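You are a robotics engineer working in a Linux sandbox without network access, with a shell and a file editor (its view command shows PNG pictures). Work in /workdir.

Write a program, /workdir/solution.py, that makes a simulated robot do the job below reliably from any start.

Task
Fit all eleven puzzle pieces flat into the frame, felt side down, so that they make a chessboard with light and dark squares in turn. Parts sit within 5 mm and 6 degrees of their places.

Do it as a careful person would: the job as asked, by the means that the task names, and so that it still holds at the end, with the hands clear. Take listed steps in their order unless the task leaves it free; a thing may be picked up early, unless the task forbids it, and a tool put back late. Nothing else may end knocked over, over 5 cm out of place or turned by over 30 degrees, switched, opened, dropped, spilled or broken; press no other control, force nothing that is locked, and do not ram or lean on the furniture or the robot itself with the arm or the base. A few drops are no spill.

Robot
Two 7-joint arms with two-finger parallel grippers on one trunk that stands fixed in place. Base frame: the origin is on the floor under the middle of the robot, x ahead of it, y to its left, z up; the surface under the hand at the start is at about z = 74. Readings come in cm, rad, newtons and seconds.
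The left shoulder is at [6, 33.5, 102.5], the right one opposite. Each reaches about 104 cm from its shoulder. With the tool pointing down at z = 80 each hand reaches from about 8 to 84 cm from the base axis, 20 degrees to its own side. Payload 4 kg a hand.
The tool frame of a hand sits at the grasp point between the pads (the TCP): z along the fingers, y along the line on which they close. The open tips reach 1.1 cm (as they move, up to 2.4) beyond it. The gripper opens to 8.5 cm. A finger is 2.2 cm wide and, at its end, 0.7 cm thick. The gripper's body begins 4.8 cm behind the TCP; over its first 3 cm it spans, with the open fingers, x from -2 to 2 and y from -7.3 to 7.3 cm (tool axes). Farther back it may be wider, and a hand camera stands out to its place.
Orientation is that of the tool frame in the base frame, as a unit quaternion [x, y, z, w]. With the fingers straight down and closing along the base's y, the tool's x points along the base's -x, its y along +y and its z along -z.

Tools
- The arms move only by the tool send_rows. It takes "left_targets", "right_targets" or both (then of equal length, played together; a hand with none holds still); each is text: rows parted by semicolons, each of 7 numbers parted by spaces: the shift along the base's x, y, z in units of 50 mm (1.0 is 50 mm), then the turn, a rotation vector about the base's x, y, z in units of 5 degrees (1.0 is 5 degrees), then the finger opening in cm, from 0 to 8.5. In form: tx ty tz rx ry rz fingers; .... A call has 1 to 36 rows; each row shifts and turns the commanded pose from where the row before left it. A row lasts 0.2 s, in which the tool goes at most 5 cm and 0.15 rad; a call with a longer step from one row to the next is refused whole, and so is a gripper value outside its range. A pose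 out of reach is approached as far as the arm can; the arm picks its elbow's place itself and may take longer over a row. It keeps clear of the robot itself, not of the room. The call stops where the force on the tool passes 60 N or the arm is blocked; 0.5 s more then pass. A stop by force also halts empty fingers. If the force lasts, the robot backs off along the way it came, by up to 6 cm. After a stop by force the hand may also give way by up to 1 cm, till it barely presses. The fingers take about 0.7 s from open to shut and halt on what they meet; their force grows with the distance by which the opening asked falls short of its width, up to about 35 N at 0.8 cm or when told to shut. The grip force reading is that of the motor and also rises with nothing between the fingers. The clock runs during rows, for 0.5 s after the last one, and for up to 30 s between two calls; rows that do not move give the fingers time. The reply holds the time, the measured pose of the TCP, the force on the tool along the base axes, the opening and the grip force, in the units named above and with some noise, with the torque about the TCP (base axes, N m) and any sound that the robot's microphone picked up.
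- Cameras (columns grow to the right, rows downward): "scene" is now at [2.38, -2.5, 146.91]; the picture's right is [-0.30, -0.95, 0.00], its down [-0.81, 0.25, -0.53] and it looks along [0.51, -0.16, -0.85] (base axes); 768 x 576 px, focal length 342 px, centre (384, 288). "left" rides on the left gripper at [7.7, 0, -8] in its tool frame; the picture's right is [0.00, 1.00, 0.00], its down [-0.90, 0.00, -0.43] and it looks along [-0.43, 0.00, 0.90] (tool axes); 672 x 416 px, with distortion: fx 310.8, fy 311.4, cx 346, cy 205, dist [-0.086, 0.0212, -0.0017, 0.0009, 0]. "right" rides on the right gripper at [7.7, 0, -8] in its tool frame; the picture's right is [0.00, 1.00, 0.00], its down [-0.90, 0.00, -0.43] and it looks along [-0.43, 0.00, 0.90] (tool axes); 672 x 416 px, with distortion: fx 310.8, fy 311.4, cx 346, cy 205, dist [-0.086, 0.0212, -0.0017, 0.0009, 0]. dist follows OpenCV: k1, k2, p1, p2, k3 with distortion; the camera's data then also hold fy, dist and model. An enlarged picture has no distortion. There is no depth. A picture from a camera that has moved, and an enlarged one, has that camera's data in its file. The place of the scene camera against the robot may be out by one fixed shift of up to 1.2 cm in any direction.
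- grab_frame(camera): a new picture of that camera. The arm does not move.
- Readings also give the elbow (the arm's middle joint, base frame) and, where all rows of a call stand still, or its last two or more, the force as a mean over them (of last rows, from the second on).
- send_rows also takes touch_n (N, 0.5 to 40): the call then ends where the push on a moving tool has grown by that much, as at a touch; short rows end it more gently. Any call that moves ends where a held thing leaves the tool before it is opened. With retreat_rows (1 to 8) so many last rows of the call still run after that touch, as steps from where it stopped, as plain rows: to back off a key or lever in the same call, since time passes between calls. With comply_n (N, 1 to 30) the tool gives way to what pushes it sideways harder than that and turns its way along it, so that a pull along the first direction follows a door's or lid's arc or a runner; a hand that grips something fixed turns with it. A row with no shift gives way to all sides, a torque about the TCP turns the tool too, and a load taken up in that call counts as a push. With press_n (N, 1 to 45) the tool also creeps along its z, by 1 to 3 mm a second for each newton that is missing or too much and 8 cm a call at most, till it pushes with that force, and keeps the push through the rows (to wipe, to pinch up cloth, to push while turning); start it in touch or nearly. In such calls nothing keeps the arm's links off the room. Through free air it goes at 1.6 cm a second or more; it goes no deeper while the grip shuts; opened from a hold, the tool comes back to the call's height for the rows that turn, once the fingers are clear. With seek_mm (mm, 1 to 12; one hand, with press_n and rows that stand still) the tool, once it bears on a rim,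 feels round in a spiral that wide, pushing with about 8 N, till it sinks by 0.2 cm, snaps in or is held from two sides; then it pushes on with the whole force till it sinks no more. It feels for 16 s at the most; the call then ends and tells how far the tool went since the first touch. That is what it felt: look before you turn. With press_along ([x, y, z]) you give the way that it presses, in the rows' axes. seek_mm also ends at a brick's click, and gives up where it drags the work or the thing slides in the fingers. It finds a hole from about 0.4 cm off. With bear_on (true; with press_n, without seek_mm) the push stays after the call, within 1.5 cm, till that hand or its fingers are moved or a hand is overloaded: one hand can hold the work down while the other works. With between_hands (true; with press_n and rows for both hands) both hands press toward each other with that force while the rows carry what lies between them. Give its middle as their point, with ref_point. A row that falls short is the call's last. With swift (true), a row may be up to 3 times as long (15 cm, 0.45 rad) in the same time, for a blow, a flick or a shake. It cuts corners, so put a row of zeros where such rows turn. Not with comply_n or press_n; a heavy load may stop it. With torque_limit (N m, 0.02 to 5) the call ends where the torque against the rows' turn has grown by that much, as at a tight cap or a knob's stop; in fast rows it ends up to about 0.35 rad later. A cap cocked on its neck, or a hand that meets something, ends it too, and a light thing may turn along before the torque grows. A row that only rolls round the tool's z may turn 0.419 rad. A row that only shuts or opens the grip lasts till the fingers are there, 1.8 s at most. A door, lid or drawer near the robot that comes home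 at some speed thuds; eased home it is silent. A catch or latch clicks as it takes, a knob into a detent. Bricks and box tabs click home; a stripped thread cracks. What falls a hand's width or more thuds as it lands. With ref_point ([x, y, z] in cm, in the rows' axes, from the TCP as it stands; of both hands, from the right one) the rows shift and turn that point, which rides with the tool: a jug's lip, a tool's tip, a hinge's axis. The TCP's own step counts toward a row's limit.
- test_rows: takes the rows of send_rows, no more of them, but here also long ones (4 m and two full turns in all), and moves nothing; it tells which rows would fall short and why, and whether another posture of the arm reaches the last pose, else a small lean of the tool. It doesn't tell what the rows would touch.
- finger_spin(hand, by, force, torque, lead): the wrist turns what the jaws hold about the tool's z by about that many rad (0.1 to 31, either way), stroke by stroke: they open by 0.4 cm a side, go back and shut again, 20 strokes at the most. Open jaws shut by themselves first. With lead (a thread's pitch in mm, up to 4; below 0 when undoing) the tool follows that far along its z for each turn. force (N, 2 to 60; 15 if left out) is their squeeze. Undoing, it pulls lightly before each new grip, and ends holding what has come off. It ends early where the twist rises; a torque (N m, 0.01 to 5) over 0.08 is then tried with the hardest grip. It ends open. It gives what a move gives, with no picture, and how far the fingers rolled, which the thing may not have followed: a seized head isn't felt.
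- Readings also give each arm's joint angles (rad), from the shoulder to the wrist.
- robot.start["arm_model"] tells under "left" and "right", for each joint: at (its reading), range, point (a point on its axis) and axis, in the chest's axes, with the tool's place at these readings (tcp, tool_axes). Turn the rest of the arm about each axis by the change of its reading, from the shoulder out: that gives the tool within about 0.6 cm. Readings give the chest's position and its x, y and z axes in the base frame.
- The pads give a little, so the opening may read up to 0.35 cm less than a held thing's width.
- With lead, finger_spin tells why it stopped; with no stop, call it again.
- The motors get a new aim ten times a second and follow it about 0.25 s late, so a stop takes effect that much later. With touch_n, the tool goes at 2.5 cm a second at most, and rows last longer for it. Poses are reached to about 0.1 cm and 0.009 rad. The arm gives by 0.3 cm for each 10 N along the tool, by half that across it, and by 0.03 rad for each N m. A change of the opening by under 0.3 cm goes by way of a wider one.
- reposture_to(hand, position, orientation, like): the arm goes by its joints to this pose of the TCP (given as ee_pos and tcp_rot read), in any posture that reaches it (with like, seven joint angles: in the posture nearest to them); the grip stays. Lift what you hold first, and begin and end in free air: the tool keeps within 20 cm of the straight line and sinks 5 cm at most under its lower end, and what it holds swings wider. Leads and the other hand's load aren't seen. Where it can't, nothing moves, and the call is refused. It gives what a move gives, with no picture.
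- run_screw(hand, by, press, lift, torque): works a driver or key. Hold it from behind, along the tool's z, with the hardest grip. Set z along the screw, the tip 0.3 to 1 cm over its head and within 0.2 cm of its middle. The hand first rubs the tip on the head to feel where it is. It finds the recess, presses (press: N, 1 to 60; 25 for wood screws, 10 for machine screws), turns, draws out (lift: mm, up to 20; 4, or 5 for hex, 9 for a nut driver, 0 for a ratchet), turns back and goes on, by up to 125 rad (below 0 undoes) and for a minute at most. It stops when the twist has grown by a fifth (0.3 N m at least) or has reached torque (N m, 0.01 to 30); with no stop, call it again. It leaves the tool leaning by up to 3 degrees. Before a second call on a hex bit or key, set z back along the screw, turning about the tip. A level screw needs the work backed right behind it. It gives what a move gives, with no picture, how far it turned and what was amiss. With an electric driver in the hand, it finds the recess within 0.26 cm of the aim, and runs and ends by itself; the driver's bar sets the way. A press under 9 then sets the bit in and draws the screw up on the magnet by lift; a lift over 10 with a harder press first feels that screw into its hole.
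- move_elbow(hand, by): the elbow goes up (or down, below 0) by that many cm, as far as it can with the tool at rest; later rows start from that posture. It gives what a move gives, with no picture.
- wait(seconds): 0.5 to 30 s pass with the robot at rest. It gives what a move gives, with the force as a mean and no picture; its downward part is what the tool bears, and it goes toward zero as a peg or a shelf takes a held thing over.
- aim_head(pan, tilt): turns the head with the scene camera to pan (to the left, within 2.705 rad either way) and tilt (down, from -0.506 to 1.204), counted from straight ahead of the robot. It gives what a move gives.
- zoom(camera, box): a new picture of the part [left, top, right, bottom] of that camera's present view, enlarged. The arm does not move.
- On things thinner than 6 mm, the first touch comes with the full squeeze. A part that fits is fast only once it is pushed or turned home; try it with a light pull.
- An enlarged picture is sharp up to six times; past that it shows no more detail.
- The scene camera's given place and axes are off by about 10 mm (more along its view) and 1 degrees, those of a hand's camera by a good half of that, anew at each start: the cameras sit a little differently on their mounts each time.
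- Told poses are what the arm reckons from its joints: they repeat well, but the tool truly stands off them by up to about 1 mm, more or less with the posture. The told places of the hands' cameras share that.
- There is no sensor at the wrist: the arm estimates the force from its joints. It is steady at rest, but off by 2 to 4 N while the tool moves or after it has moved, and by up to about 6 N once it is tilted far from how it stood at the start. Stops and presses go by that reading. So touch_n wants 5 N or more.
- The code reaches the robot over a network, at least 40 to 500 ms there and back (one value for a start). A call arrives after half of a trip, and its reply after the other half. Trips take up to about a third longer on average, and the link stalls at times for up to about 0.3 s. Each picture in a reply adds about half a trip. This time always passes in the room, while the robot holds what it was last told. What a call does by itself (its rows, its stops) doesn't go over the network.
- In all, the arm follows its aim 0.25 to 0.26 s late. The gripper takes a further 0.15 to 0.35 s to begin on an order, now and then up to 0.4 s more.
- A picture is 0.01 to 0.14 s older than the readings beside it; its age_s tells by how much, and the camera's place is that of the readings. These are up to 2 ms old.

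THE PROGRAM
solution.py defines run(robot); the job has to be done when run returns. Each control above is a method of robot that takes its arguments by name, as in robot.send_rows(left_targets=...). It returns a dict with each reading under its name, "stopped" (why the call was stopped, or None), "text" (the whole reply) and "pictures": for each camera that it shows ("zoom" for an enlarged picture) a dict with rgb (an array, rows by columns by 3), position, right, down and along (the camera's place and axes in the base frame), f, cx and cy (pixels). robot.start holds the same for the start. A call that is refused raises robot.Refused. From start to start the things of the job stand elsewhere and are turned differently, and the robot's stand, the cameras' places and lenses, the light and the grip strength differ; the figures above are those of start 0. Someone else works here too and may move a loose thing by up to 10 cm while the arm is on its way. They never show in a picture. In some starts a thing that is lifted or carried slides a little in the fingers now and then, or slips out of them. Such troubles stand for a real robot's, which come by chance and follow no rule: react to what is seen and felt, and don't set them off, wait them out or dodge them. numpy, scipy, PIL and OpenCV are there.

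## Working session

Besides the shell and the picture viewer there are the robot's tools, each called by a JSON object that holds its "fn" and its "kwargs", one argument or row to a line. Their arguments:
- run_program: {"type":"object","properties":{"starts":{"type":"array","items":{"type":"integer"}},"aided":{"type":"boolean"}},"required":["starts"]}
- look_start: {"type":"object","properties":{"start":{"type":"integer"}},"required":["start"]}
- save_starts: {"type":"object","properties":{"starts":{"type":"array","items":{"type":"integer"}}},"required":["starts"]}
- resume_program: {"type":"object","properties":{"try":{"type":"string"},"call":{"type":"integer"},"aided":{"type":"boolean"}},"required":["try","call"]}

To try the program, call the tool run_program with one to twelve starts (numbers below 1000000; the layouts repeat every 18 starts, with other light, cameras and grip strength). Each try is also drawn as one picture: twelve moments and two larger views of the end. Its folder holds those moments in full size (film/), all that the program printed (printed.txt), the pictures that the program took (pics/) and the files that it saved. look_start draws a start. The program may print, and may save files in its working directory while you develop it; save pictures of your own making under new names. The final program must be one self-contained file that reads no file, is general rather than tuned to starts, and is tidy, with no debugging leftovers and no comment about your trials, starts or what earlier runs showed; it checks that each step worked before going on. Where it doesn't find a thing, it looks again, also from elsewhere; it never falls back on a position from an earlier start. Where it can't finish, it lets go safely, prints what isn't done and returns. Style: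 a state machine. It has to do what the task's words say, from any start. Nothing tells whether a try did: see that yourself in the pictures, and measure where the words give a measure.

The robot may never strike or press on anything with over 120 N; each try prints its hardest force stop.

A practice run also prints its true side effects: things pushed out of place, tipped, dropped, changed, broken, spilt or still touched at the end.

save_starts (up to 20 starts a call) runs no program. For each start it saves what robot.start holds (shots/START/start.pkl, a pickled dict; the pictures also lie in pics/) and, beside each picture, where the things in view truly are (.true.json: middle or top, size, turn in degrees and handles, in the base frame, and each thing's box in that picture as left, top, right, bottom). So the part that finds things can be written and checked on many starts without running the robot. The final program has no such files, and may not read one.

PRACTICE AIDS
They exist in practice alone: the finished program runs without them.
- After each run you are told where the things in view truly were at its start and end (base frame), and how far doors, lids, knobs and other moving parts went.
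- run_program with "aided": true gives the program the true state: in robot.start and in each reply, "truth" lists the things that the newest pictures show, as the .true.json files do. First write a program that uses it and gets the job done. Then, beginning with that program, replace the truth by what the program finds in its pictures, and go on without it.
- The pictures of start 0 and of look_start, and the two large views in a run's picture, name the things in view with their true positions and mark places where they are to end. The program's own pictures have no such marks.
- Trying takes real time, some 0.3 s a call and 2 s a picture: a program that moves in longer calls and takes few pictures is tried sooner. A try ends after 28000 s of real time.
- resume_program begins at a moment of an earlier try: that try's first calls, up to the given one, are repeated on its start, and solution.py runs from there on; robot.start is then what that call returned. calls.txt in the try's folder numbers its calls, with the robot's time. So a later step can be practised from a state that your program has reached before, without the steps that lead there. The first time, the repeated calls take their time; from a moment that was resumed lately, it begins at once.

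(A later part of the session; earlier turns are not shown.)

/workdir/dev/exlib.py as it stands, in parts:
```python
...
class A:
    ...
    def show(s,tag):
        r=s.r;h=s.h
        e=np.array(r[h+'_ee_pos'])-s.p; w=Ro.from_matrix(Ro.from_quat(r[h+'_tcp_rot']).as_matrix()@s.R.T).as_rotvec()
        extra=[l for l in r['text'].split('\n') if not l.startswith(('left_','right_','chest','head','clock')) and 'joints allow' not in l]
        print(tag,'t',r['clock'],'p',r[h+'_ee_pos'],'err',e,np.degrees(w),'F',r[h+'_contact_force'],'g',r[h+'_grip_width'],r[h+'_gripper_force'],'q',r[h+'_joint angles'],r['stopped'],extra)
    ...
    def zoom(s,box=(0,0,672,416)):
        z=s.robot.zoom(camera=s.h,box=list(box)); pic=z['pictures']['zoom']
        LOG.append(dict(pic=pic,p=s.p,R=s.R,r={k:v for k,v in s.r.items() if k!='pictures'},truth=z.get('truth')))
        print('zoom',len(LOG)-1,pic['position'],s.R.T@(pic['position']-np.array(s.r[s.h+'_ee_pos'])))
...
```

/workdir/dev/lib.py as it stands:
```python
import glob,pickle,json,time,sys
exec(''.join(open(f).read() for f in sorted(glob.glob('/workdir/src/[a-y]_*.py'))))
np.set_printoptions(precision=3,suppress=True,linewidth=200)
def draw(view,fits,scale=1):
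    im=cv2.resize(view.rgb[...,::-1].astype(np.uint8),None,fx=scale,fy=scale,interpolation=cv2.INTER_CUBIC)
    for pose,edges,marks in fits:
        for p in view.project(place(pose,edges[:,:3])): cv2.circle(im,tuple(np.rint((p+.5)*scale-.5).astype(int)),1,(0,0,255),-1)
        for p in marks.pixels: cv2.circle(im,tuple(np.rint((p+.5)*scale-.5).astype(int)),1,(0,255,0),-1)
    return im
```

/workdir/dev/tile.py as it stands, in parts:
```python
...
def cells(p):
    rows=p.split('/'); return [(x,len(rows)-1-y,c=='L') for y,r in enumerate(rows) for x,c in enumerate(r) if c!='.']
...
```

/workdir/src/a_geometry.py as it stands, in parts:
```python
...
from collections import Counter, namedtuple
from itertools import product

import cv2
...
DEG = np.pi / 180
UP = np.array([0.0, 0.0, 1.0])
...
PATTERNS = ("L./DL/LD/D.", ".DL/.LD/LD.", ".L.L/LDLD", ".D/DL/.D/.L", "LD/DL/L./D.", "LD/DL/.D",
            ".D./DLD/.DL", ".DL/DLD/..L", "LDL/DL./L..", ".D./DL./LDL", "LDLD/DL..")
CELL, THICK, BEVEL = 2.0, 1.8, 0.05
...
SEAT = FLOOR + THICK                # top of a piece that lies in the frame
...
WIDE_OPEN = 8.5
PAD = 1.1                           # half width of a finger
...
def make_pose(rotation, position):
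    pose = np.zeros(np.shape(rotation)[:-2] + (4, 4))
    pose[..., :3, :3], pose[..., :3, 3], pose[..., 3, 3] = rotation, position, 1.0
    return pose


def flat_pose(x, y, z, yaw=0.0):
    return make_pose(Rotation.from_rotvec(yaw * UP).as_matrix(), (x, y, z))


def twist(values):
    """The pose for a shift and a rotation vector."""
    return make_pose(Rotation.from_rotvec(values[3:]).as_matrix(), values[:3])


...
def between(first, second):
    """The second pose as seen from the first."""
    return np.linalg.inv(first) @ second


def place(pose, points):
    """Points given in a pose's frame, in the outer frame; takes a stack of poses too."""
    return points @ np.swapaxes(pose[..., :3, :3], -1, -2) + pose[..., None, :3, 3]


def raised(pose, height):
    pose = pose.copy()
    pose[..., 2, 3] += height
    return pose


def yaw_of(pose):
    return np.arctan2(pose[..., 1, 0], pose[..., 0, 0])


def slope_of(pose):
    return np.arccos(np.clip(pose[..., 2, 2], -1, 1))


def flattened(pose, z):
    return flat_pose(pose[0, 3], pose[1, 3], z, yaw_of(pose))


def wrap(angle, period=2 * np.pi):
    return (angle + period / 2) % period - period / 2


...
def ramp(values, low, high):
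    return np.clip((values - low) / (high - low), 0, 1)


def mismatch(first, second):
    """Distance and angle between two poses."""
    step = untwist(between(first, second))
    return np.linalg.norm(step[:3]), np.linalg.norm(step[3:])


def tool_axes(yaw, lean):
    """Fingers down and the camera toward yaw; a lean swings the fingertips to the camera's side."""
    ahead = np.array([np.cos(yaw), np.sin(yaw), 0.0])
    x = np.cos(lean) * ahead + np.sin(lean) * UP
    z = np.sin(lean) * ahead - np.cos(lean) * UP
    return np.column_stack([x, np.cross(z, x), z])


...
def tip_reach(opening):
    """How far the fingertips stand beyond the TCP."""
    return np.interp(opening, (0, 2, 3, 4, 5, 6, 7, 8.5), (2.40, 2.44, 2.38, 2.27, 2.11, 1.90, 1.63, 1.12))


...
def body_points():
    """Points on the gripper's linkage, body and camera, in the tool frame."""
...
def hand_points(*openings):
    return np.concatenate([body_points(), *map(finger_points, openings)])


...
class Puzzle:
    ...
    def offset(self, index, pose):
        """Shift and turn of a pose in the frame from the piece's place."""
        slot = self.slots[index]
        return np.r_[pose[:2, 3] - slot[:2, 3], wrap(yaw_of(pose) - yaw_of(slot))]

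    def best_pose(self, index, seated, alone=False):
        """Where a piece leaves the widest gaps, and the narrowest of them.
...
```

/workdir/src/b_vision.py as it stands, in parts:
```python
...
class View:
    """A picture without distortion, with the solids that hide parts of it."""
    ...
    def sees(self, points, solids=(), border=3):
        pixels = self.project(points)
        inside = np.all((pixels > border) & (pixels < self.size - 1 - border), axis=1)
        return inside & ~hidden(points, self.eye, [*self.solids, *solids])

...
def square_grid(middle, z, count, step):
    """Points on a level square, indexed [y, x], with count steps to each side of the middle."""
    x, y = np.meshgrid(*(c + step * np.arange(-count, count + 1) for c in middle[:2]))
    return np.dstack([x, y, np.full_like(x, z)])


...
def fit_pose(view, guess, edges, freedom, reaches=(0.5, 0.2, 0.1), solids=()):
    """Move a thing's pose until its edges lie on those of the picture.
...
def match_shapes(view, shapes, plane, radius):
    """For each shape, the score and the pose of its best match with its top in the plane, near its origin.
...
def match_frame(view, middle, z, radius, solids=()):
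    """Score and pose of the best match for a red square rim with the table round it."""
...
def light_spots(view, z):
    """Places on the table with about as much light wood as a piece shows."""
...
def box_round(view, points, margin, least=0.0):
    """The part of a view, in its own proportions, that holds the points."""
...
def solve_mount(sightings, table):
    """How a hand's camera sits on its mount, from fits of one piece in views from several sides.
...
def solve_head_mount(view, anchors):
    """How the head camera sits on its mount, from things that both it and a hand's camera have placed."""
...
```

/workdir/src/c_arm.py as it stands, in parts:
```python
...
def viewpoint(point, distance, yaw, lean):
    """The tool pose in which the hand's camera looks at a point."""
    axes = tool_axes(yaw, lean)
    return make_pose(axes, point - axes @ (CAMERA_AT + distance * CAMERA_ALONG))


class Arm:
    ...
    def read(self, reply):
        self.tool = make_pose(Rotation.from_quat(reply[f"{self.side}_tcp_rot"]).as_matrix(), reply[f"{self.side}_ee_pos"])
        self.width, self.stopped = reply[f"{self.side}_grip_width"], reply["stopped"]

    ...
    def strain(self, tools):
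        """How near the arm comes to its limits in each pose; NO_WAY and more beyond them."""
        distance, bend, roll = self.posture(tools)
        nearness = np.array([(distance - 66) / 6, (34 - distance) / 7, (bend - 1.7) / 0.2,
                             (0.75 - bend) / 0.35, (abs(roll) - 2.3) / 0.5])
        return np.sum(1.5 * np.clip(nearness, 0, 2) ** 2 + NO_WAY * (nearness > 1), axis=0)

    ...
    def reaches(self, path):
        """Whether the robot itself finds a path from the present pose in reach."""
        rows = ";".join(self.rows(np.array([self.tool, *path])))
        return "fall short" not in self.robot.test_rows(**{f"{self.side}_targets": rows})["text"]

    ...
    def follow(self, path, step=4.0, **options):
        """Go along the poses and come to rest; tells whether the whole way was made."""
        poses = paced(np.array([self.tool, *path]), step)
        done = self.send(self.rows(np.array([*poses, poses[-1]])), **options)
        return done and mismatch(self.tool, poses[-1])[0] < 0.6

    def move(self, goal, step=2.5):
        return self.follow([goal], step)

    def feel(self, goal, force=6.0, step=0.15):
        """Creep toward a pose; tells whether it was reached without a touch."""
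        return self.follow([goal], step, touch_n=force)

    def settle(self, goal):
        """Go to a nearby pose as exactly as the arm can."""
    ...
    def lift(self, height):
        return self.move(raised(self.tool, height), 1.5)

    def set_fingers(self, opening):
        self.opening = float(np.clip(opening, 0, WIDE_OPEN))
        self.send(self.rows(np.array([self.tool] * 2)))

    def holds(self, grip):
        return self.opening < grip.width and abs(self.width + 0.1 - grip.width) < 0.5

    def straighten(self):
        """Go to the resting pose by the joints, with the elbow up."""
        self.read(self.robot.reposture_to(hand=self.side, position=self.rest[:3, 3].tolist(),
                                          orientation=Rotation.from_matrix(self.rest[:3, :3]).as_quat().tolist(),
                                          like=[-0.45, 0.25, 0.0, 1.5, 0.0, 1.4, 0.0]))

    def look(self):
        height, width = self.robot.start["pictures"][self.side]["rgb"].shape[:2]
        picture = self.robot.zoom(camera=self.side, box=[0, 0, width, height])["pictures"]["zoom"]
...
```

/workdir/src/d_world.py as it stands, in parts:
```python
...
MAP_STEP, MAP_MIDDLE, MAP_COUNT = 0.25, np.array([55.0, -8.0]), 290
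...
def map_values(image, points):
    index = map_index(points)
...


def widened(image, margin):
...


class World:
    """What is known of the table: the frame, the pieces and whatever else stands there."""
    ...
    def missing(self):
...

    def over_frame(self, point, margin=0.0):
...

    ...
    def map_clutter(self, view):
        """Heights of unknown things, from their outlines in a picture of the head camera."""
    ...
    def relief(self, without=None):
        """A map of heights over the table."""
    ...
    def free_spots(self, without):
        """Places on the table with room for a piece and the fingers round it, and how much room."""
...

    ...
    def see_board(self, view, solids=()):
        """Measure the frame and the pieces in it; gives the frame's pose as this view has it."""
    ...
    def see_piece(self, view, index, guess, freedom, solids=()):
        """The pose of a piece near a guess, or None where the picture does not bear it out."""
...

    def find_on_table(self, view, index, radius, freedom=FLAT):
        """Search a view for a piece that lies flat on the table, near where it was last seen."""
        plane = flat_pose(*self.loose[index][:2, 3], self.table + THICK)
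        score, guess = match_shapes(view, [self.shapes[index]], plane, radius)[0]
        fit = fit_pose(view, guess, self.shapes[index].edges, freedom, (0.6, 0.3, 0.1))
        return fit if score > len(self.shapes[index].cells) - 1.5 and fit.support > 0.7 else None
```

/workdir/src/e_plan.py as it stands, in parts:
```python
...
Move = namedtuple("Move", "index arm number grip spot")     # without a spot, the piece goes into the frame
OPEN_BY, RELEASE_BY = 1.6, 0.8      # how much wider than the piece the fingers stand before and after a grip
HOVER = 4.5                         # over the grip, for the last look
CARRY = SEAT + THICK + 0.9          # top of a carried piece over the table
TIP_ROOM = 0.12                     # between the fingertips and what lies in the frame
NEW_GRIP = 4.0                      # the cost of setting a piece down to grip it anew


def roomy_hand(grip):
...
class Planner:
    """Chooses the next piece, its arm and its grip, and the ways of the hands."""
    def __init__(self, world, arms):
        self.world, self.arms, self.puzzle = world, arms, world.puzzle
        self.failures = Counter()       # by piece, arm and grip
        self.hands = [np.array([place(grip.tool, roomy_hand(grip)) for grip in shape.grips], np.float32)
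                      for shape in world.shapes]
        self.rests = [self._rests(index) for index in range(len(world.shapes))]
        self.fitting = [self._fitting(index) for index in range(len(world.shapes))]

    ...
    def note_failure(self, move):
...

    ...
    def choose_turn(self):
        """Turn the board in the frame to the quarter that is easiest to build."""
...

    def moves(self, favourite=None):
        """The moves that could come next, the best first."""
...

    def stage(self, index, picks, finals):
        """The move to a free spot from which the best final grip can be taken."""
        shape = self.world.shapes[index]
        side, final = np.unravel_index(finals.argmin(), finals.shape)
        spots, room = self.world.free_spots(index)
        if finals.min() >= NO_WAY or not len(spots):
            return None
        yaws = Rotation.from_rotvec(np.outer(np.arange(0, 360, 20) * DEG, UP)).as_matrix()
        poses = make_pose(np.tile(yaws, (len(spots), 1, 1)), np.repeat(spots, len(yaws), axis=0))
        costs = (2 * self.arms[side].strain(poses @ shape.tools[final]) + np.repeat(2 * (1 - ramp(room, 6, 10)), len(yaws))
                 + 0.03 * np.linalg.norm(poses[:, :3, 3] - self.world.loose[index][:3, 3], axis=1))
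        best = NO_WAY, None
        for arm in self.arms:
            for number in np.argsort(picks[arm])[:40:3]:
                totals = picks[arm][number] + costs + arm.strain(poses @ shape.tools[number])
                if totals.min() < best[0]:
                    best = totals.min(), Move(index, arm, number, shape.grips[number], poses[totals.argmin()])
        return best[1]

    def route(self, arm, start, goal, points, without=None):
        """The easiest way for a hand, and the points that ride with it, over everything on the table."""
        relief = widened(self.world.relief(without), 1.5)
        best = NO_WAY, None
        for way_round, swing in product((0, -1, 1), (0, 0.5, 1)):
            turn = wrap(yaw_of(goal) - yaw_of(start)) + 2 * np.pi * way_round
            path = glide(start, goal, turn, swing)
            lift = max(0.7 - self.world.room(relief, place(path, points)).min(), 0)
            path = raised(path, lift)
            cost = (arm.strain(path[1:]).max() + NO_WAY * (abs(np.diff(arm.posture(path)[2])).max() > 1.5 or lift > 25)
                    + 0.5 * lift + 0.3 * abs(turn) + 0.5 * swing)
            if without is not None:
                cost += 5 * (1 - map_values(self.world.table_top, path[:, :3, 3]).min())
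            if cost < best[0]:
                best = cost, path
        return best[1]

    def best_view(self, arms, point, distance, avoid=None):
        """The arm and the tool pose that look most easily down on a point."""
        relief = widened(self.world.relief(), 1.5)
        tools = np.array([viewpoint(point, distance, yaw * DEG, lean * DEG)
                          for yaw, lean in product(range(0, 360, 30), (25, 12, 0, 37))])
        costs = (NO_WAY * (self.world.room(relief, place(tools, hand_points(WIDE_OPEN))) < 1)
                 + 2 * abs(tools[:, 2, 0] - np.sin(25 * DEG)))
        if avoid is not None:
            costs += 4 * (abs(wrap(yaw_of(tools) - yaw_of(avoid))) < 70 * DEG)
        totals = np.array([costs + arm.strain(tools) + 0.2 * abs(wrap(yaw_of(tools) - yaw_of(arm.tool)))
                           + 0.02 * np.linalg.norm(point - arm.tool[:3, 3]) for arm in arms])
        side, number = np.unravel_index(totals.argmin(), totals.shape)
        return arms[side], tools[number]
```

```bash
cd /workdir && python - <<'E'
p='src/d_world.py'; s=open(p).read()
a=s.index('    def find_on_table')
s=s[:a]+'''    def find_on_table(self, view, index, point, radius, freedom=FLAT):
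        """Search a view for a piece that lies flat on the table."""
        shape = self.shapes[index]
        score, guess = match_shapes(view, [shape], flat_pose(*point[:2], self.table + THICK), radius)[0]
        fit = fit_pose(view, guess, shape.edges, freedom, (0.6, 0.3, 0.1))
        return fit if score > len(shape.cells) - 1.5 and fit.support > 0.7 else None

    def find_anyhow(self, view, index, point, radius):
        """Search a view for a piece that may lie on other things or lean on them."""
        fit = self.find_on_table(view, index, point, radius)
        if fit and fit.support > 0.85:
            return fit.pose
        shape, fits = self.shapes[index], []
        slopes = [np.zeros(3)] + [22 * DEG * np.array([np.cos(a), np.sin(a), 0]) for a in np.arange(8) * 45 * DEG]
        for height, slope in product((SEAT, SEAT + THICK), slopes):
            guess = match_shapes(view, [shape], twist(np.r_[point[:2], self.table + height, slope]), radius)[0][1]
            fits.append(self.see_piece(view, index, guess, ANY_WAY))
        fits = [fit for fit in fits if fit and not self.overlaps(index, fit.pose)]
        return max(fits, key=lambda fit: fit.support * len(fit.marks.points)).pose if fits else None

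    def overlaps(self, index, pose):
        """Whether a pose would put a piece inside something else."""
        middles = place(pose, self.shapes[index].tops - THICK / 2 * UP)
        return self.room(self.relief(index) * (self.clutter == 0), middles) < 0

    def sort_pieces(self, sightings):
        """Tell which piece lies at which spot on the table, given each spot with a view of it."""
        self.loose = {index: pose for index, pose in self.loose.items() if self.over_frame(pose[:3, 3], 2.0)}
        wanted = self.missing()
        if not wanted or not sightings:
            return
        shapes = [self.shapes[index] for index in wanted]
        matches = [match_shapes(view, shapes, flat_pose(*spot), 3.0) for spot, view in sightings]
        scores = np.array([[score for score, _ in row] for row in matches])
        for row, column in zip(*linear_sum_assignment(-scores)):
            fit = fit_pose(sightings[row][1], matches[row][column][1], shapes[column].edges, FLAT)
            if scores[row, column] > 0.65 * len(shapes[column].cells) and fit.support > 0.55:
                self.loose[wanted[column]] = flattened(fit.pose, self.table + THICK)

    def rise(self, index, pose):
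        """How far the highest square of a piece stands over the finished board, for a pose in the frame."""
        return place(pose, self.shapes[index].tops)[:, 2].max() - SEAT

    def over_place(self, index, pose):
        x, y, turn = self.puzzle.offset(index, pose)
        return np.hypot(x, y) < 0.35 and abs(turn) < 4 * DEG

    def forget(self, index):
        self.loose.pop(index, None)
        self.seated.pop(index, None)

    def file(self, index, pose):
        """Enter a piece as seated or as loose, given its pose in the frame."""
        self.forget(index)
        if self.over_place(index, pose) and self.rise(index, pose) < 0.3:
            self.seated[index] = flattened(pose, SEAT)
        else:
            self.loose[index] = self.frame @ pose


'''
open(p,'w').write(s)
E
cat > src/f_job.py <<'E'
# ----------------------------------------------------------------------------- state machine

State = Enum("State", "START SURVEY CALIBRATE FIND_FRAME PLAN APPROACH GRASP CARRY ALIGN INSERT RELEASE SET_DOWN "
                      "VERIFY PRESS SLIPPED SEARCH SWEEP INSPECT DONE")

HEAD_AIMS = ((-0.15, 0.98), (0.1, 0.9), (-0.45, 0.9))
CALIBRATION_VIEWS = ((24, 0, 20), (16, 0, 30), (15, -70, 0), (15, 0, -10), (15, 70, 0))    # distance, yaw, lean
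ENTRY_TRIES = ((0, 0, 6), (0, 0, 10), (0.07, 0.07, 12), (-0.07, -0.07, 12), (0.07, -0.07, 12), (-0.07, 0.07, 12))
LIMITS = {State.SURVEY: 14, State.CALIBRATE: 8, State.FIND_FRAME: 10, State.PLAN: 120, State.SEARCH: 25,
          State.CARRY: 60, State.PRESS: 20, State.INSPECT: 8}


class GiveUp(Exception):
    """The job cannot be finished."""


class Job:
    """Each state is a method that does one step, checks it and names the next state."""

    def __init__(self, robot):
        self.robot = robot
        self.arms = [Arm(robot, "left"), Arm(robot, "right")]
        self.world = World()
        self.planner = Planner(self.world, self.arms)
        self.visits = Counter()
        self.head_mount, self.anchors, self.surveyed = np.eye(4), [], None
        self.ready = False              # the cameras are calibrated and the board's turn is chosen
        self.move = self.arm = self.index = None
        self.held = None                # the pose of the held piece in the tool frame
        self.board = None               # the frame's pose as the working hand last saw it
        self.last_seen = None           # the pose of the piece in work, while the world does not list it
        self.entries = 0
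        self.swept = set()

    def run(self):
        state = State.START
        try:
            while state is not State.DONE:
                self.visits[state] += 1
                if self.visits[state] > LIMITS.get(state, np.inf):
                    raise GiveUp(f"too many tries at {state.name}")
                state = getattr(self, state.name.lower())()
            print("All eleven pieces lie in the frame.")
        except (GiveUp, self.robot.Refused) as reason:
            left = [PATTERNS[index] for index in range(len(PATTERNS)) if index not in self.world.seated]
            print(f"Not finished ({reason}). Pieces not in the frame: {', '.join(left) or 'none, but not confirmed'}.")
        with suppress(self.robot.Refused, GiveUp):
            self.let_go()
            for arm in self.arms:
                self.park(arm)

    # Moving about.

    def go(self, arm, goal, points, step=4.0, without=None):
        """Take a hand to a pose over everything on the table."""
        path = self.planner.route(arm, arm.tool, goal, points, without)
        if path is None or not arm.reaches([*path, goal]):
            return False
        legs = [path[:1], path[1:], [goal]] if path[-1, 2, 3] > goal[2, 3] + 0.3 else [[*path[1:-1], goal]]
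        return all(arm.follow(leg, step) for leg in legs)

    def park(self, arm):
        if mismatch(arm.tool, arm.rest)[0] < 2:
            return
        if not self.go(arm, arm.rest, hand_points(arm.opening)):
            arm.lift(max(self.world.table + 22 - arm.tool[2, 3], 0))
            arm.straighten()

    def travel(self, arm, goal, opening=WIDE_OPEN):
        """Take an empty hand to a pose, with the other one out of the way."""
        for other in self.arms:
            if other is not arm:
                self.park(other)
        self.arm, arm.opening = arm, opening
        if self.go(arm, goal, hand_points(opening, arm.width)):
            return True
        self.park(arm)
        arm.straighten()
        return self.go(arm, goal, hand_points(opening))

    def look_down_on(self, point, distance, avoid=None):
        """A hand camera's view of a point, or None."""
        arm, tool = self.planner.best_view(self.arms, point, distance, avoid)
        return arm.look() if self.travel(arm, tool) else None

    def load(self):
        """The points of the working hand and of the piece in it, in the tool frame."""
        return np.concatenate([hand_points(self.move.grip.width), place(self.held, self.world.shapes[self.index].corners)])

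    def tool_for(self, pose):
        """The tool pose that brings the held piece to a pose."""
        return pose @ np.linalg.inv(self.held)

    def goal(self):
        """Where the piece in work is carried to."""
        end = self.world.frame @ self.world.puzzle.slots[self.index] if self.move.spot is None else self.move.spot
        return flattened(end, self.world.table + CARRY)

    def see_held(self, view):
        """Measure how the piece sits in the fingers."""
        turns = [twist([0, 0, 0, 0, angle * DEG, 0]) for angle in (0, -12, 12, -25, 25)]
        pads = flat_pose(0, 0, tip_reach(self.move.grip.width) - 0.5)
        for turn in turns:
            guess = self.arm.tool @ pads @ turn @ between(pads, self.held)
            fit = self.world.see_piece(view, self.index, guess, ANY_WAY)
            if fit:
                self.held = between(self.arm.tool, fit.pose)
                return True
        return False

    def let_go(self):
        """Lower what the hand holds until it rests on something, and open the fingers."""
        if self.held is None:
            return
        arm = self.arm
        if arm.holds(self.move.grip):
            lowest = place(arm.tool, self.load())[:, 2].min()
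            arm.feel(raised(arm.tool, self.world.table - 0.3 - lowest), step=0.25)
        self.open_and_rise()

    def open_and_rise(self):
        arm = self.arm
        self.last_seen, self.held = arm.tool @ self.held, None
        arm.set_fingers(self.move.grip.width + RELEASE_BY)
        arm.lift(HOVER)

    def trouble(self):
        """The state that follows a step which failed with a piece in the hand."""
        if not self.arm.holds(self.move.grip):
            return State.SLIPPED
        self.planner.note_failure(self.move)
        if self.move.spot is not None:
            self.let_go()
            return State.SEARCH
        spot = self.planner.nearest_spot(self.move, self.arm.tool @ self.held)
        self.move = self.move._replace(spot=spot)
        return State.CARRY

    # Getting to know the table and the cameras.

    def start(self):
        for arm in self.arms:
            arm.straighten()
        return State.SURVEY

    def survey(self):
        """Find the frame, the loose pieces and the clutter with the head camera."""
        world = self.world
        for arm in self.arms:
            self.park(arm)
        for pan, tilt in HEAD_AIMS:
            self.robot.aim_head(pan=pan, tilt=tilt)
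            overview = View(self.robot.grab_frame(camera="scene")["pictures"]["scene"], self.head_mount)
            known = world.frame
            if not world.find_frame(overview, MAP_MIDDLE, 45):
                continue
            if self.anchors and mismatch(known, world.frame)[0] < 1.0 and mismatch(known, world.frame)[1] < 3 * DEG:
                world.frame = known
            spots = [spot for spot in light_spots(overview, world.table + THICK) if not world.over_frame(spot)]
            world.sort_pieces(self.close_ups(overview, spots))
            world.map_clutter(overview)
            if self.ready or not world.missing():
                break
        if world.frame is None or not (world.loose or self.ready):
            raise GiveUp("the frame and its pieces are not to be seen")
        if not self.anchors:
            self.surveyed = overview, world.frame, dict(world.loose)
            return State.CALIBRATE
        if not self.ready:
            self.planner.choose_turn()
            self.ready = True
        return State.PLAN

    def close_ups(self, overview, spots):
        """Each spot with an enlarged picture that shows it whole."""
        views, sightings = [], []
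        for spot in spots:
            area = spot + np.array(list(product((-5, 5), (-5, 5), (0,))))
            view = next((view for view in views if view.sees(area).all()), None)
            if view is None:
                picture = self.robot.zoom(camera="scene", box=box_round(overview, area, 4, 0.3))["pictures"]["zoom"]
                view = View(picture, self.head_mount)
                views.append(view)
            sightings.append((spot, view))
        return sightings

    def calibrate(self):
        """Look at one piece from several sides and touch it, for a camera's mount and the table's height."""
        world = self.world
        arm = next(arm for arm in self.arms if not arm.calibrated)
        index, tools = self.planner.calibration_views(arm)
        sightings, pose = [], world.loose[index]
        for tool in tools:
            view = arm.look() if self.travel(arm, tool) else None
            fit = view and world.find_on_table(view, index, pose[:3, 3], 5.0, LEVEL)
            if fit:
                sightings.append((view, fit))
            elif not sightings:
                break
        if len(sightings) >= 4:
            _, pose, disagreement = solve_mount(sightings, world.table)
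            top = self.touch(arm, pose, world.shapes[index]) if disagreement < 4 else None
            if top is not None:
                arm.mount, world.loose[index], _ = solve_mount(sightings, top - THICK)
                world.table = np.mean([top - THICK] + [world.table for other in self.arms if other.calibrated])
                arm.calibrated = True
                self.anchors.append((self.surveyed[2][index], world.loose[index]))
        self.planner.tried_for_calibration.add(index)
        return State.FIND_FRAME if all(arm.calibrated for arm in self.arms) else State.CALIBRATE

    def touch(self, arm, pose, shape):
        """The height of a piece's top, felt with the closed fingertips."""
        point = place(pose, shape.tops)[np.linalg.norm(shape.cells - shape.cells.mean(0), axis=1).argmin()]
        tool = make_pose(tool_axes(yaw_of(arm.tool), 0), point + tip_reach(0) * UP)
        if not self.travel(arm, raised(tool, HOVER), 0.0) or not arm.move(raised(tool, 1.5)):
            return None
        arm.feel(raised(tool, -1.3), step=0.1)
        top = arm.tool[2, 3] - tip_reach(0) if arm.stopped else None
        arm.lift(HOVER)
        return top

    def find_frame(self):
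        """Measure the frame with a hand camera, and correct the head camera by what the hands have measured."""
        world, tool = self.world, None
        for _ in range(3):
            view = self.look_down_on(world.frame[:3, 3], 27, tool)
            if view and world.find_frame(view, world.frame[:3, 3], 13) and world.see_board(view) is not None:
                self.anchors.append((self.surveyed[1], world.frame))
                break
            tool = self.arm.tool
        self.head_mount = solve_head_mount(self.surveyed[0], self.anchors)
        return State.SURVEY

    # Moving one piece.

    def plan(self):
        world = self.world
        unsought = [index for index in world.missing() if index not in self.swept]
        if unsought:
            self.index = unsought[0]
            return State.SWEEP
        if not world.loose:
            if world.missing():
                raise GiveUp("a piece is nowhere to be found")
            return State.INSPECT
        for self.move in self.planner.moves(self.index):
            self.index = self.move.index
            if self.carrying_way(world.loose[self.index]) is not None:
                return State.APPROACH
            self.planner.note_failure(self.move)
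        raise GiveUp("no grip serves for the pieces that are left")

    def carrying_way(self, pose):
        index, arm, _, grip, _ = self.move
        points = np.concatenate([hand_points(grip.width), place(np.linalg.inv(grip.tool), self.world.shapes[index].corners)])
        lifted = raised(pose, max(self.world.table + CARRY - pose[2, 3], 0))
        return self.planner.route(arm, lifted @ grip.tool, self.goal() @ grip.tool, points, index)

    def approach(self):
        """Hover over the piece, see that it is still there, and try the whole way out."""
        world, (index, arm, _, grip, _) = self.world, self.move
        expected = world.loose[index]
        if not self.travel(arm, raised(expected @ grip.tool, HOVER), grip.width + OPEN_BY):
            self.planner.note_failure(self.move)
            return State.PLAN
        view = arm.look()
        if abs(expected[2, 3] - world.table - THICK) < 0.15 and slope_of(expected) < 2 * DEG:
            fit = world.find_on_table(view, index, expected[:3, 3], 3.0)
        else:
            fit = world.see_piece(view, index, expected, ANY_WAY)
        if not fit:
            self.last_seen = world.loose.pop(index)
            return State.SEARCH
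        world.loose[index] = fit.pose
        shift, turn = mismatch(expected, fit.pose)
        if shift > 1.0 or turn > 7 * DEG:
            return State.PLAN
        way = self.carrying_way(fit.pose)
        if way is None or not arm.reaches([fit.pose @ grip.tool, *way, raised(self.goal(), SEAT - CARRY) @ grip.tool]):
            self.planner.note_failure(self.move)
            return State.PLAN
        return State.GRASP

    def grasp(self):
        world, (index, arm, _, grip, _) = self.world, self.move
        tool = world.loose[index] @ grip.tool
        above = raised(tool, grip.depth + 0.4)
        down = arm.move(above) and arm.settle(above) and arm.feel(tool, step=0.2)
        self.held, self.entries = np.linalg.inv(grip.tool), 0
        pose = world.loose.pop(index)
        if down:
            arm.set_fingers(grip.width - 1.3)
        if not down or not arm.holds(grip):
            self.planner.note_failure(self.move)
            arm.set_fingers(grip.width + OPEN_BY)
            arm.lift(HOVER)
            self.held, self.last_seen = None, pose
            return State.SEARCH
        arm.lift(max(world.table + CARRY - pose[2, 3], 1.0))
        return State.CARRY if arm.holds(grip) else State.SLIPPED

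    def carry(self):
        arrived = self.go(self.arm, self.tool_for(self.goal()), self.load(), 2.5, self.index)
        if not arrived or not self.arm.holds(self.move.grip):
            return self.trouble()
        return State.ALIGN if self.move.spot is None else State.SET_DOWN

    def see_both(self):
        """Measure the held piece and the board in one picture; gives the piece's pose in the frame."""
        view = self.arm.look()
        if not self.see_held(view):
            return None
        piece = self.arm.tool @ self.held
        board = self.world.see_board(view, [(piece, self.world.shapes[self.index].boxes)])
        if board is None:
            return None
        self.board = board
        return between(board, piece)

    def align(self):
        """Bring the piece just over its place, level and with the widest gaps."""
        world, arm = self.world, self.arm
        corners = world.shapes[self.index].corners
        for _ in range(5):
            pose = self.see_both()
            if pose is None:
                return self.refind_frame()
            entry, _ = world.puzzle.best_pose(self.index, world.seated, alone=True)
            entry = flat_pose(*ENTRY_TRIES[self.entries][:2], THICK + 0.35) @ entry
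            error = np.linalg.norm((place(entry, corners) - place(pose, corners))[:, :2], axis=1).max()
            if not arm.settle(self.tool_for(self.board @ entry)) or not arm.holds(self.move.grip):
                return self.trouble()
            if error < 0.2:
                return State.INSERT
        return self.trouble()

    def refind_frame(self):
        """Look for the frame from higher up, with the piece in the hand."""
        world, arm = self.world, self.arm
        known = world.frame
        if arm.holds(self.move.grip) and arm.lift(10) and arm.holds(self.move.grip):
            solids = [(arm.tool @ self.held, world.shapes[self.index].boxes)]
            if world.find_frame(arm.look(), known[:3, 3], 13, solids) and mismatch(known, world.frame)[0] > 0.3:
                return State.CARRY
        self.move = self.move._replace(spot=None)
        return self.trouble()

    def insert(self):
        """Lower the piece between its neighbours as far as the fingers allow, and slide it home."""
        world, arm, drop = self.world, self.arm, self.planner.drop(self.move)
        start = arm.tool
        height = between(self.board, arm.tool @ self.held)[2, 3] - SEAT
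        arm.feel(raised(start, max(drop, 0.15) - height), ENTRY_TRIES[self.entries][2])
        if not arm.holds(self.move.grip):
            return State.SLIPPED
        pose = self.see_both()
        if pose is None or world.rise(self.index, pose) > max(drop, 0.15) + 0.3:
            self.entries += 1
            arm.move(raised(start, 0.5), 1.0)
            return State.ALIGN if self.entries < len(ENTRY_TRIES) and arm.holds(self.move.grip) else self.trouble()
        home = self.board @ world.puzzle.best_pose(self.index, world.seated)[0]
        if arm.feel(self.tool_for(raised(home, max(drop, 0.15))), step=0.1) and not drop:
            arm.feel(self.tool_for(raised(home, -0.05)), step=0.08)
        return State.RELEASE

    def release(self):
        self.open_and_rise()
        return State.VERIFY

    def set_down(self):
        """Put the piece level on a free spot of the table."""
        arm = self.arm
        self.see_held(arm.look())
        arm.move(self.tool_for(raised(self.move.spot, THICK + 0.4)))
        self.let_go()
        if abs(self.last_seen[2, 3] - self.move.spot[2, 3]) > 0.4:
            return State.SEARCH
        self.world.loose[self.index] = flattened(self.last_seen, self.world.table + THICK)
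        return State.PLAN

    def verify(self):
        """See that the piece lies flat in its place."""
        world, index = self.world, self.index
        view = self.arm.look()
        board = world.see_board(view, [(self.last_seen, world.shapes[index].boxes)])
        if board is None:
            return State.SEARCH
        guess = between(board, self.last_seen)
        fit = (world.see_piece(view, index, board @ flattened(guess, SEAT), ANY_WAY)
               or world.see_piece(view, index, self.last_seen, ANY_WAY))
        if not fit:
            return State.SEARCH
        pose = between(board, fit.pose)
        world.file(index, pose)
        if index in world.seated:
            print(f"Piece {PATTERNS[index]} is in place, {len(world.seated)} of {len(PATTERNS)}.")
        elif world.over_place(index, pose) and world.rise(index, pose) < 1.4:
            return State.PRESS
        return State.PLAN

    # Putting things right.

    def press(self):
        """Press the highest square of a piece that stands proud of its place."""
        world = self.world
        self.last_seen = world.loose[self.index]
        tops = place(self.last_seen, world.shapes[self.index].tops)
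        arm, tool = self.planner.best_poke(self.arms, tops[tops[:, 2].argmax()])
        if self.travel(arm, raised(tool, HOVER), 0.0) and arm.move(raised(tool, 0.5)):
            arm.feel(raised(tool, world.table + SEAT - 0.3 - tops[:, 2].max()), 14)
            arm.lift(HOVER)
        world.forget(self.index)
        return State.VERIFY

    def slipped(self):
        print(f"Piece {PATTERNS[self.index]} slipped out of the fingers.")
        self.last_seen, self.held = self.arm.tool @ self.held, None
        self.arm.lift(HOVER)
        return State.SEARCH

    def seek(self, point, radius, avoid=None):
        """Look down on a point for the piece in work."""
        world = self.world
        view = self.look_down_on(point, 23, avoid)
        if view is None:
            return False
        if world.over_frame(point, 8):
            world.see_board(view)
        pose = world.find_anyhow(view, self.index, point, radius)
        if pose is not None:
            world.file(self.index, between(world.frame, pose))
        return pose is not None

    def search(self):
        """Look round where the piece was last seen, from two sides, and then all over the table."""
        point = np.r_[self.last_seen[:2, 3], self.world.table + THICK]
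        if self.seek(point, 12) or self.seek(point, 12, self.arm.tool):
            return State.PLAN
        return State.SURVEY

    def sweep(self):
        """Go over the frame and the table with the hand cameras for a piece that the head camera does not show."""
        world = self.world
        grid = square_grid(MAP_MIDDLE, world.table + THICK, 2, 22).reshape(-1, 3)
        points = sorted(grid[map_values(world.table_top, grid)], key=lambda point: np.linalg.norm(point - world.frame[:3, 3]))
        if not any(self.seek(point, 13) for point in [world.frame[:3, 3] + SEAT * UP, *points]):
            self.swept.add(self.index)
        return State.PLAN

    def inspect(self):
        """Measure every piece of the finished board once more."""
        world = self.world
        view = self.look_down_on(world.frame[:3, 3] + SEAT * UP, 21)
        if view is None or world.see_board(view) is None and not world.find_frame(view, world.frame[:3, 3], 13):
            return State.SURVEY
        board = world.see_board(view)
        for self.index, pose in list(world.seated.items()):
            fit = board is not None and world.see_piece(view, self.index, board @ pose, ANY_WAY)
            if not fit:
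                self.last_seen = world.frame @ world.seated.pop(self.index)
                return State.SEARCH
            world.file(self.index, between(board, fit.pose))
            if self.index not in world.seated:
                return State.PRESS if world.over_place(self.index, between(board, fit.pose)) else State.PLAN
        return State.DONE


def run(robot):
    Job(robot).run()
E
python - <<'E'
p='/workdir/src/a_geometry.py'; s=open(p).read()
s=s.replace('''from itertools import product
''','''from contextlib import suppress
from enum import Enum
from itertools import product
''')
open(p,'w').write(s)
p='/workdir/src/f_job.py'; s=open(p).read()
s=s.replace('''CALIBRATION_VIEWS = ((24, 0, 20), (16, 0, 30), (15, -70, 0), (15, 0, -10), (15, 70, 0))    # distance, yaw, lean
''','')
open(p,'w').write(s)
p='/workdir/src/e_plan.py'; s=open(p).read()
s=s.replace('''NEW_GRIP = 4.0                      # the cost of setting a piece down to grip it anew
''','''NEW_GRIP = 4.0                      # the cost of setting a piece down to grip it anew
CALIBRATION_VIEWS = ((24, 0, 20), (16, 0, 30), (15, -70, 0), (15, 0, -10), (15, 70, 0))    # distance, yaw, lean
''')
s=s.replace('''        self.failures = Counter()       # by piece, arm and grip
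''','''        self.failures = Counter()       # by piece, arm and grip
        self.tried_for_calibration = set()
''')
a=s.index('    def stage(self'); b=s.index('    def route(self')
s=s[:a]+'''    def spots(self, index, near):
        """Poses on the free parts of the table, and the cost of each for a piece that comes from nearby."""
        spots, room = self.world.free_spots(index)
        yaws = Rotation.from_rotvec(np.outer(np.arange(0, 360, 20) * DEG, UP)).as_matrix()
        costs = 2 * (1 - ramp(room, 6, 10)) + 0.03 * np.linalg.norm(spots - near[:3, 3], axis=1)
        return make_pose(np.tile(yaws, (len(spots), 1, 1)), np.repeat(spots, len(yaws), axis=0)), np.repeat(costs, len(yaws))

    def nearest_spot(self, move, pose):
        """Where to put a held piece that cannot go into the frame."""
        poses, costs = self.spots(move.index, pose)
        costs = costs + move.arm.strain(poses @ move.grip.tool) + abs(wrap(yaw_of(poses) - yaw_of(pose)))
        return poses[costs.argmin()] if len(poses) else flattened(pose, self.world.table + THICK)

    def stage(self, index, picks, finals):
        """The move to a free spot from which the best final grip can be taken."""
        shape = self.world.shapes[index]
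        side, final = np.unravel_index(finals.argmin(), finals.shape)
        poses, costs = self.spots(index, self.world.loose[index])
        if finals.min() >= NO_WAY or not len(poses):
            return None
        costs = costs + 2 * self.arms[side].strain(poses @ shape.tools[final])
        best = NO_WAY, None
        for arm in self.arms:
            for number in np.argsort(picks[arm])[:40:3]:
                totals = picks[arm][number] + costs + arm.strain(poses @ shape.tools[number])
                if totals.min() < best[0]:
                    best = totals.min(), Move(index, arm, number, shape.grips[number], poses[totals.argmin()])
        return best[1]

'''+s[b:]
a=s.index('    def best_view(self')
s=s[:a]+'''    def easiest(self, tools, costs):
        """The arm and the tool pose, out of several, that are least trouble."""
        totals = np.array([costs + arm.strain(tools) + 0.2 * abs(wrap(yaw_of(tools) - yaw_of(arm.tool)))
                           + 0.02 * np.linalg.norm(tools[:, :3, 3] - arm.tool[:3, 3], axis=1) for arm in self.arms])
        side, number = np.unravel_index(totals.argmin(), totals.shape)
        return self.arms[side], tools[number]

    def blocked(self, tools, points, margin=1.5):
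        return NO_WAY * (self.world.room(widened(self.world.relief(), margin), place(tools, points)) < 1)

    def best_view(self, point, distance, avoid=None):
        """How to look straight down on a point, with another heading than a given tool pose."""
        tools = np.array([viewpoint(point, distance, yaw * DEG, lean * DEG)
                          for yaw, lean in product(range(0, 360, 30), (25, 12, 0, 37))])
        costs = self.blocked(tools, hand_points(WIDE_OPEN)) + 2 * abs(tools[:, 2, 0] - np.sin(25 * DEG))
        if avoid is not None:
            costs += 4 * (abs(wrap(yaw_of(tools) - yaw_of(avoid))) < 70 * DEG)
        return self.easiest(tools, costs)

    def best_poke(self, point):
        """How to put the closed fingertips on a point."""
        axes = np.array([tool_axes(yaw * DEG, lean * DEG) for yaw, lean in product(range(0, 360, 30), (0, 12, 25, 35))])
        tools = make_pose(axes, point - tip_reach(0) * axes[:, :, 2] + PAD * axes[:, :, 0] * (axes[:, 2, :1] > 0.01))
        return self.easiest(tools, self.blocked(tools, body_points()) + 2 * tools[:, 2, 0])

    def calibration_views(self, arm):
        """The piece that an arm can look at most easily from several sides, and the tool poses for it."""
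        views, costs = {}, {}
        for index, pose in self.world.loose.items():
            x, y, _ = pose[:3, 3] - arm.shoulder
            views[index] = np.array([viewpoint(pose[:3, 3], distance, np.arctan2(y, x) + yaw * DEG, lean * DEG)
                                     for distance, yaw, lean in CALIBRATION_VIEWS])
            costs[index] = (np.max(arm.strain(views[index]) + self.blocked(views[index], hand_points(WIDE_OPEN), 3.0))
                            + 0.02 * abs(np.hypot(x, y) - 48) + 20 * (index in self.tried_for_calibration))
        index = min(costs, key=costs.get)
        return index, views[index]


'''
open(p,'w').write(s)
p='/workdir/src/f_job.py'; s=open(p).read()
s=s.replace('self.planner.best_view(self.arms, point','self.planner.best_view(point').replace('self.planner.best_poke(self.arms, tops','self.planner.best_poke(tops')
open(p,'w').write(s)
E
cat > dev/t_plan.py <<'E'
exec(open('dev/lib.py').read())
class R: pass
starts=[int(a) for a in sys.argv[1:]] or range(18)
t=time.time(); W=World(); P=None
for st in starts:
    r=R(); r.start=pickle.load(open(f'shots/{st}/start.pkl','rb'))
    arms=[Arm(r,'left'),Arm(r,'right')]
    if P is None: P=Planner(W,arms); print('init %.1f'%(time.time()-t))
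    P.arms=arms; P.failures.clear()
    th=json.load(open(f'shots/{st}/pics/000_scene.true.json'))['things']
    fr=[x for x in th if x['name']=='puzzle frame'][0]; ps=[x for x in th if x['name']=='puzzle piece']
    W.frame=flat_pose(*fr['centre'][:2],74,fr['yaw']*DEG); W.seated={}
    W.loose={i:flat_pose(*x['centre'][:2],75.8,x['yaw']*DEG) for i,x in enumerate(ps)}
    try:
        L=pickle.load(open(f'runs/005_start{st}/log.pkl','rb')); v=View(L[0]['pic'])
        s,F=match_frame(v,(58,-8),74,45); an=[]
        for i in (0,3,5):
            g=match_shapes(v,[W.shapes[i]],flat_pose(*W.loose[i][:3,3]),4)[0][1]; an.append((fit_pose(v,g,W.shapes[i].edges,FLAT).pose,W.loose[i]))
        v=View(L[0]['pic'],solve_head_mount(v,an)); W.map_clutter(v)
        if st==8: W.clutter[:]=0
        cv2.imwrite(f'/tmp/relief{st}.png',(np.clip(W.relief()/8,0,1)*200+W.table_top*40).astype(np.uint8).T[::-1,::-1])
    except FileNotFoundError:
        g=square_grid(MAP_MIDDLE,74,MAP_COUNT,MAP_STEP); W.clutter[:]=0; W.table_top=(abs(g[...,0]-fr['centre'][0])<28)&(g[...,1]<40)
    t=time.time(); P.choose_turn(); out=[]; idx=None
    while W.loose and len(out)<25:
        for m in P.moves(idx):
            pose=W.loose[m.index]; end=W.frame@W.puzzle.slots[m.index] if m.spot is None else m.spot
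            pts=np.concatenate([hand_points(m.grip.width),place(np.linalg.inv(m.grip.tool),W.shapes[m.index].corners)])
            way=P.route(m.arm,flattened(pose,74+CARRY)@m.grip.tool,flattened(end,74+CARRY)@m.grip.tool,pts,m.index)
            if way is not None: break
            out.append('x'); P.note_failure(m)
        else: out.append('STUCK'); break
        idx=m.index
        if m.spot is None:
            out.append('%d%s%.0f/%.0f%s%s'%(m.index,m.arm.side[0],m.grip.width,m.grip.lean/DEG,'d' if m.grip.depth>1 else 's','v%.1f'%P.drop(m) if P.drop(m) else '')); W.file(m.index,W.puzzle.slots[m.index])
        else: out.append('[%d%s>%.0f,%.0f]'%(m.index,m.arm.side[0],*m.spot[:2,3])); W.loose[m.index]=m.spot
    print(st,'%.1fs'%(time.time()-t),' '.join(out))
E
python dev/t_plan.py
```

```text
init 8.7
0 1.5s 0l4/0s 8r4/0s 6l4/0d 1r4/0d 10r4/0s 7r6/0s 4r4/-18d 3l2/0s x 9l6/31sv0.1 x 5r4/0sv0.9 2r4/0sv0.9
1 1.6s 3l4/0s 2r4/0s 4r4/-18d 5l4/0d 10l4/10s 7r6/-18sv0.4 9l4/0d 6r6/0d 0l4/18s 1r4/10sv0.9 8l4/0sv0.9
2 1.6s 0r4/31s 1r6/-18sv0.2 3l4/0s 2r4/25s 10r4/0s 7r6/-18s 9r6/18s 5l4/0d 4r4/0sv0.9 8r6/18s 6l6/18sv0.9
3 1.5s 0r4/0s 10l4/0s 7r6/0s 4l4/0d 3l2/0s 2r4/0s 5l4/0d x 9r4/0d x 8r6/10s x 6l6/0sv0.9 1r6/10sv0.9
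4 1.5s 10l4/0s 7r6/0s 4r4/-18d 3r2/0s 9r4/0d 8r6/0s 6l4/0d 0l4/0s 1r4/0d 2l4/31sv0.1 5l4/0sv0.9
5 1.6s x 2r6/31s 0l4/31s 3l4/0s 4r4/0d 5r4/25d 1r6/25sv0.2 10r4/0s x 8l4/31s 9r6/31sv0.1 6l6/25sv0.9 7r6/0sv0.9
6 1.9s 0r4/10s 1r6/10s [3l>76,18] 3r2/31s 2r4/10s 7l4/31s 4r4/31sv0.9 8l4/18s 10l4/25s 9r6/31sv0.1 x 5r6/25sv0.9 6l6/18sv0.9
7 1.6s 0r4/0s 1r4/0d 3r2/0d 2r4/10s 10l4/25s 7r6/0s 9l4/0d 5l4/0d 4l4/0sv0.9 8l6/10s 6l6/0sv0.9
8 1.7s 0r4/10s 8r4/31s 10r4/25s 7r6/18sv0.2 4r4/0d x 6l4/31d x 1r4/0d 3l2/25s 5r6/31sv0.1 2r4/0sv0.9 [9l>60,12] 9r4/25sv0.9
9 1.9s [0r>60,-20] 0l4/25s 10l4/10s 7l6/25s 4l4/0d 3l2/0s x 8r4/25s x x x 9r6/25sv0.2 1r4/31s 2l6/25sv0.9 5l6/10sv0.9 6l6/18sv0.9
10 1.8s 0l4/0s 10r4/0s 7l6/0s 4r4/0d 3r2/0s 2l4/0s 5l4/0d 1r6/-18sv0.4 9r4/0d 8l6/0s 6r6/0sv0.9
11 2.3s 0r4/18s 1r6/0s [3l>58,4] 3r2/25s 2r4/0s 5r4/18d 7l4/37s 4r4/18sv0.9 10l4/31sv0.1 9r4/0d 8l6/18s 6r6/0sv0.9
12 2.0s 0l4/18s 1r4/0d 3r4/18s 2r4/10s 8r6/18s 10l4/18d [7r>46,-26] 7l6/10s 9l6/31sv0.1 5r4/10d 4l4/18sv0.9 6l6/10sv0.9
13 1.9s 0l4/0s 1r6/-18s 3l4/0s 2r4/0s 7r4/0d 10r4/0s 9r6/0s 5r4/0d 4l4/18sv0.9 8l6/0s 6r6/0sv0.9
14 1.9s 0r4/0s 1r6/0s 3l4/25s 2r4/0s 8l6/-18s 10r4/0s 7r6/0s x 5r4/0d 4r4/0sv0.9 6l6/10sv0.9 9r6/10sv0.9
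15 1.9s 0r4/0s 1r4/0d 3r4/0s 2r4/0s 8l4/31s 10r4/18s 7r6/0s x 5r4/10d 4r4/0sv0.9 6l6/18sv0.9 9r6/0sv0.9
16 1.8s 0r4/18s 1r6/0s 10l4/0s 7l6/25s 3r4/0s 2l4/18s 9r4/0d 5l4/0d 4r4/0sv0.9 8l6/0s 6l6/0sv0.9
17 1.8s 0r4/18s 1r4/0d x 10r4/0s 8l4/31s 9r6/0d 7r2/0s 3l4/0s 2r4/0s 5l4/18d 4r4/0sv0.9 6r6/10sv0.9
```

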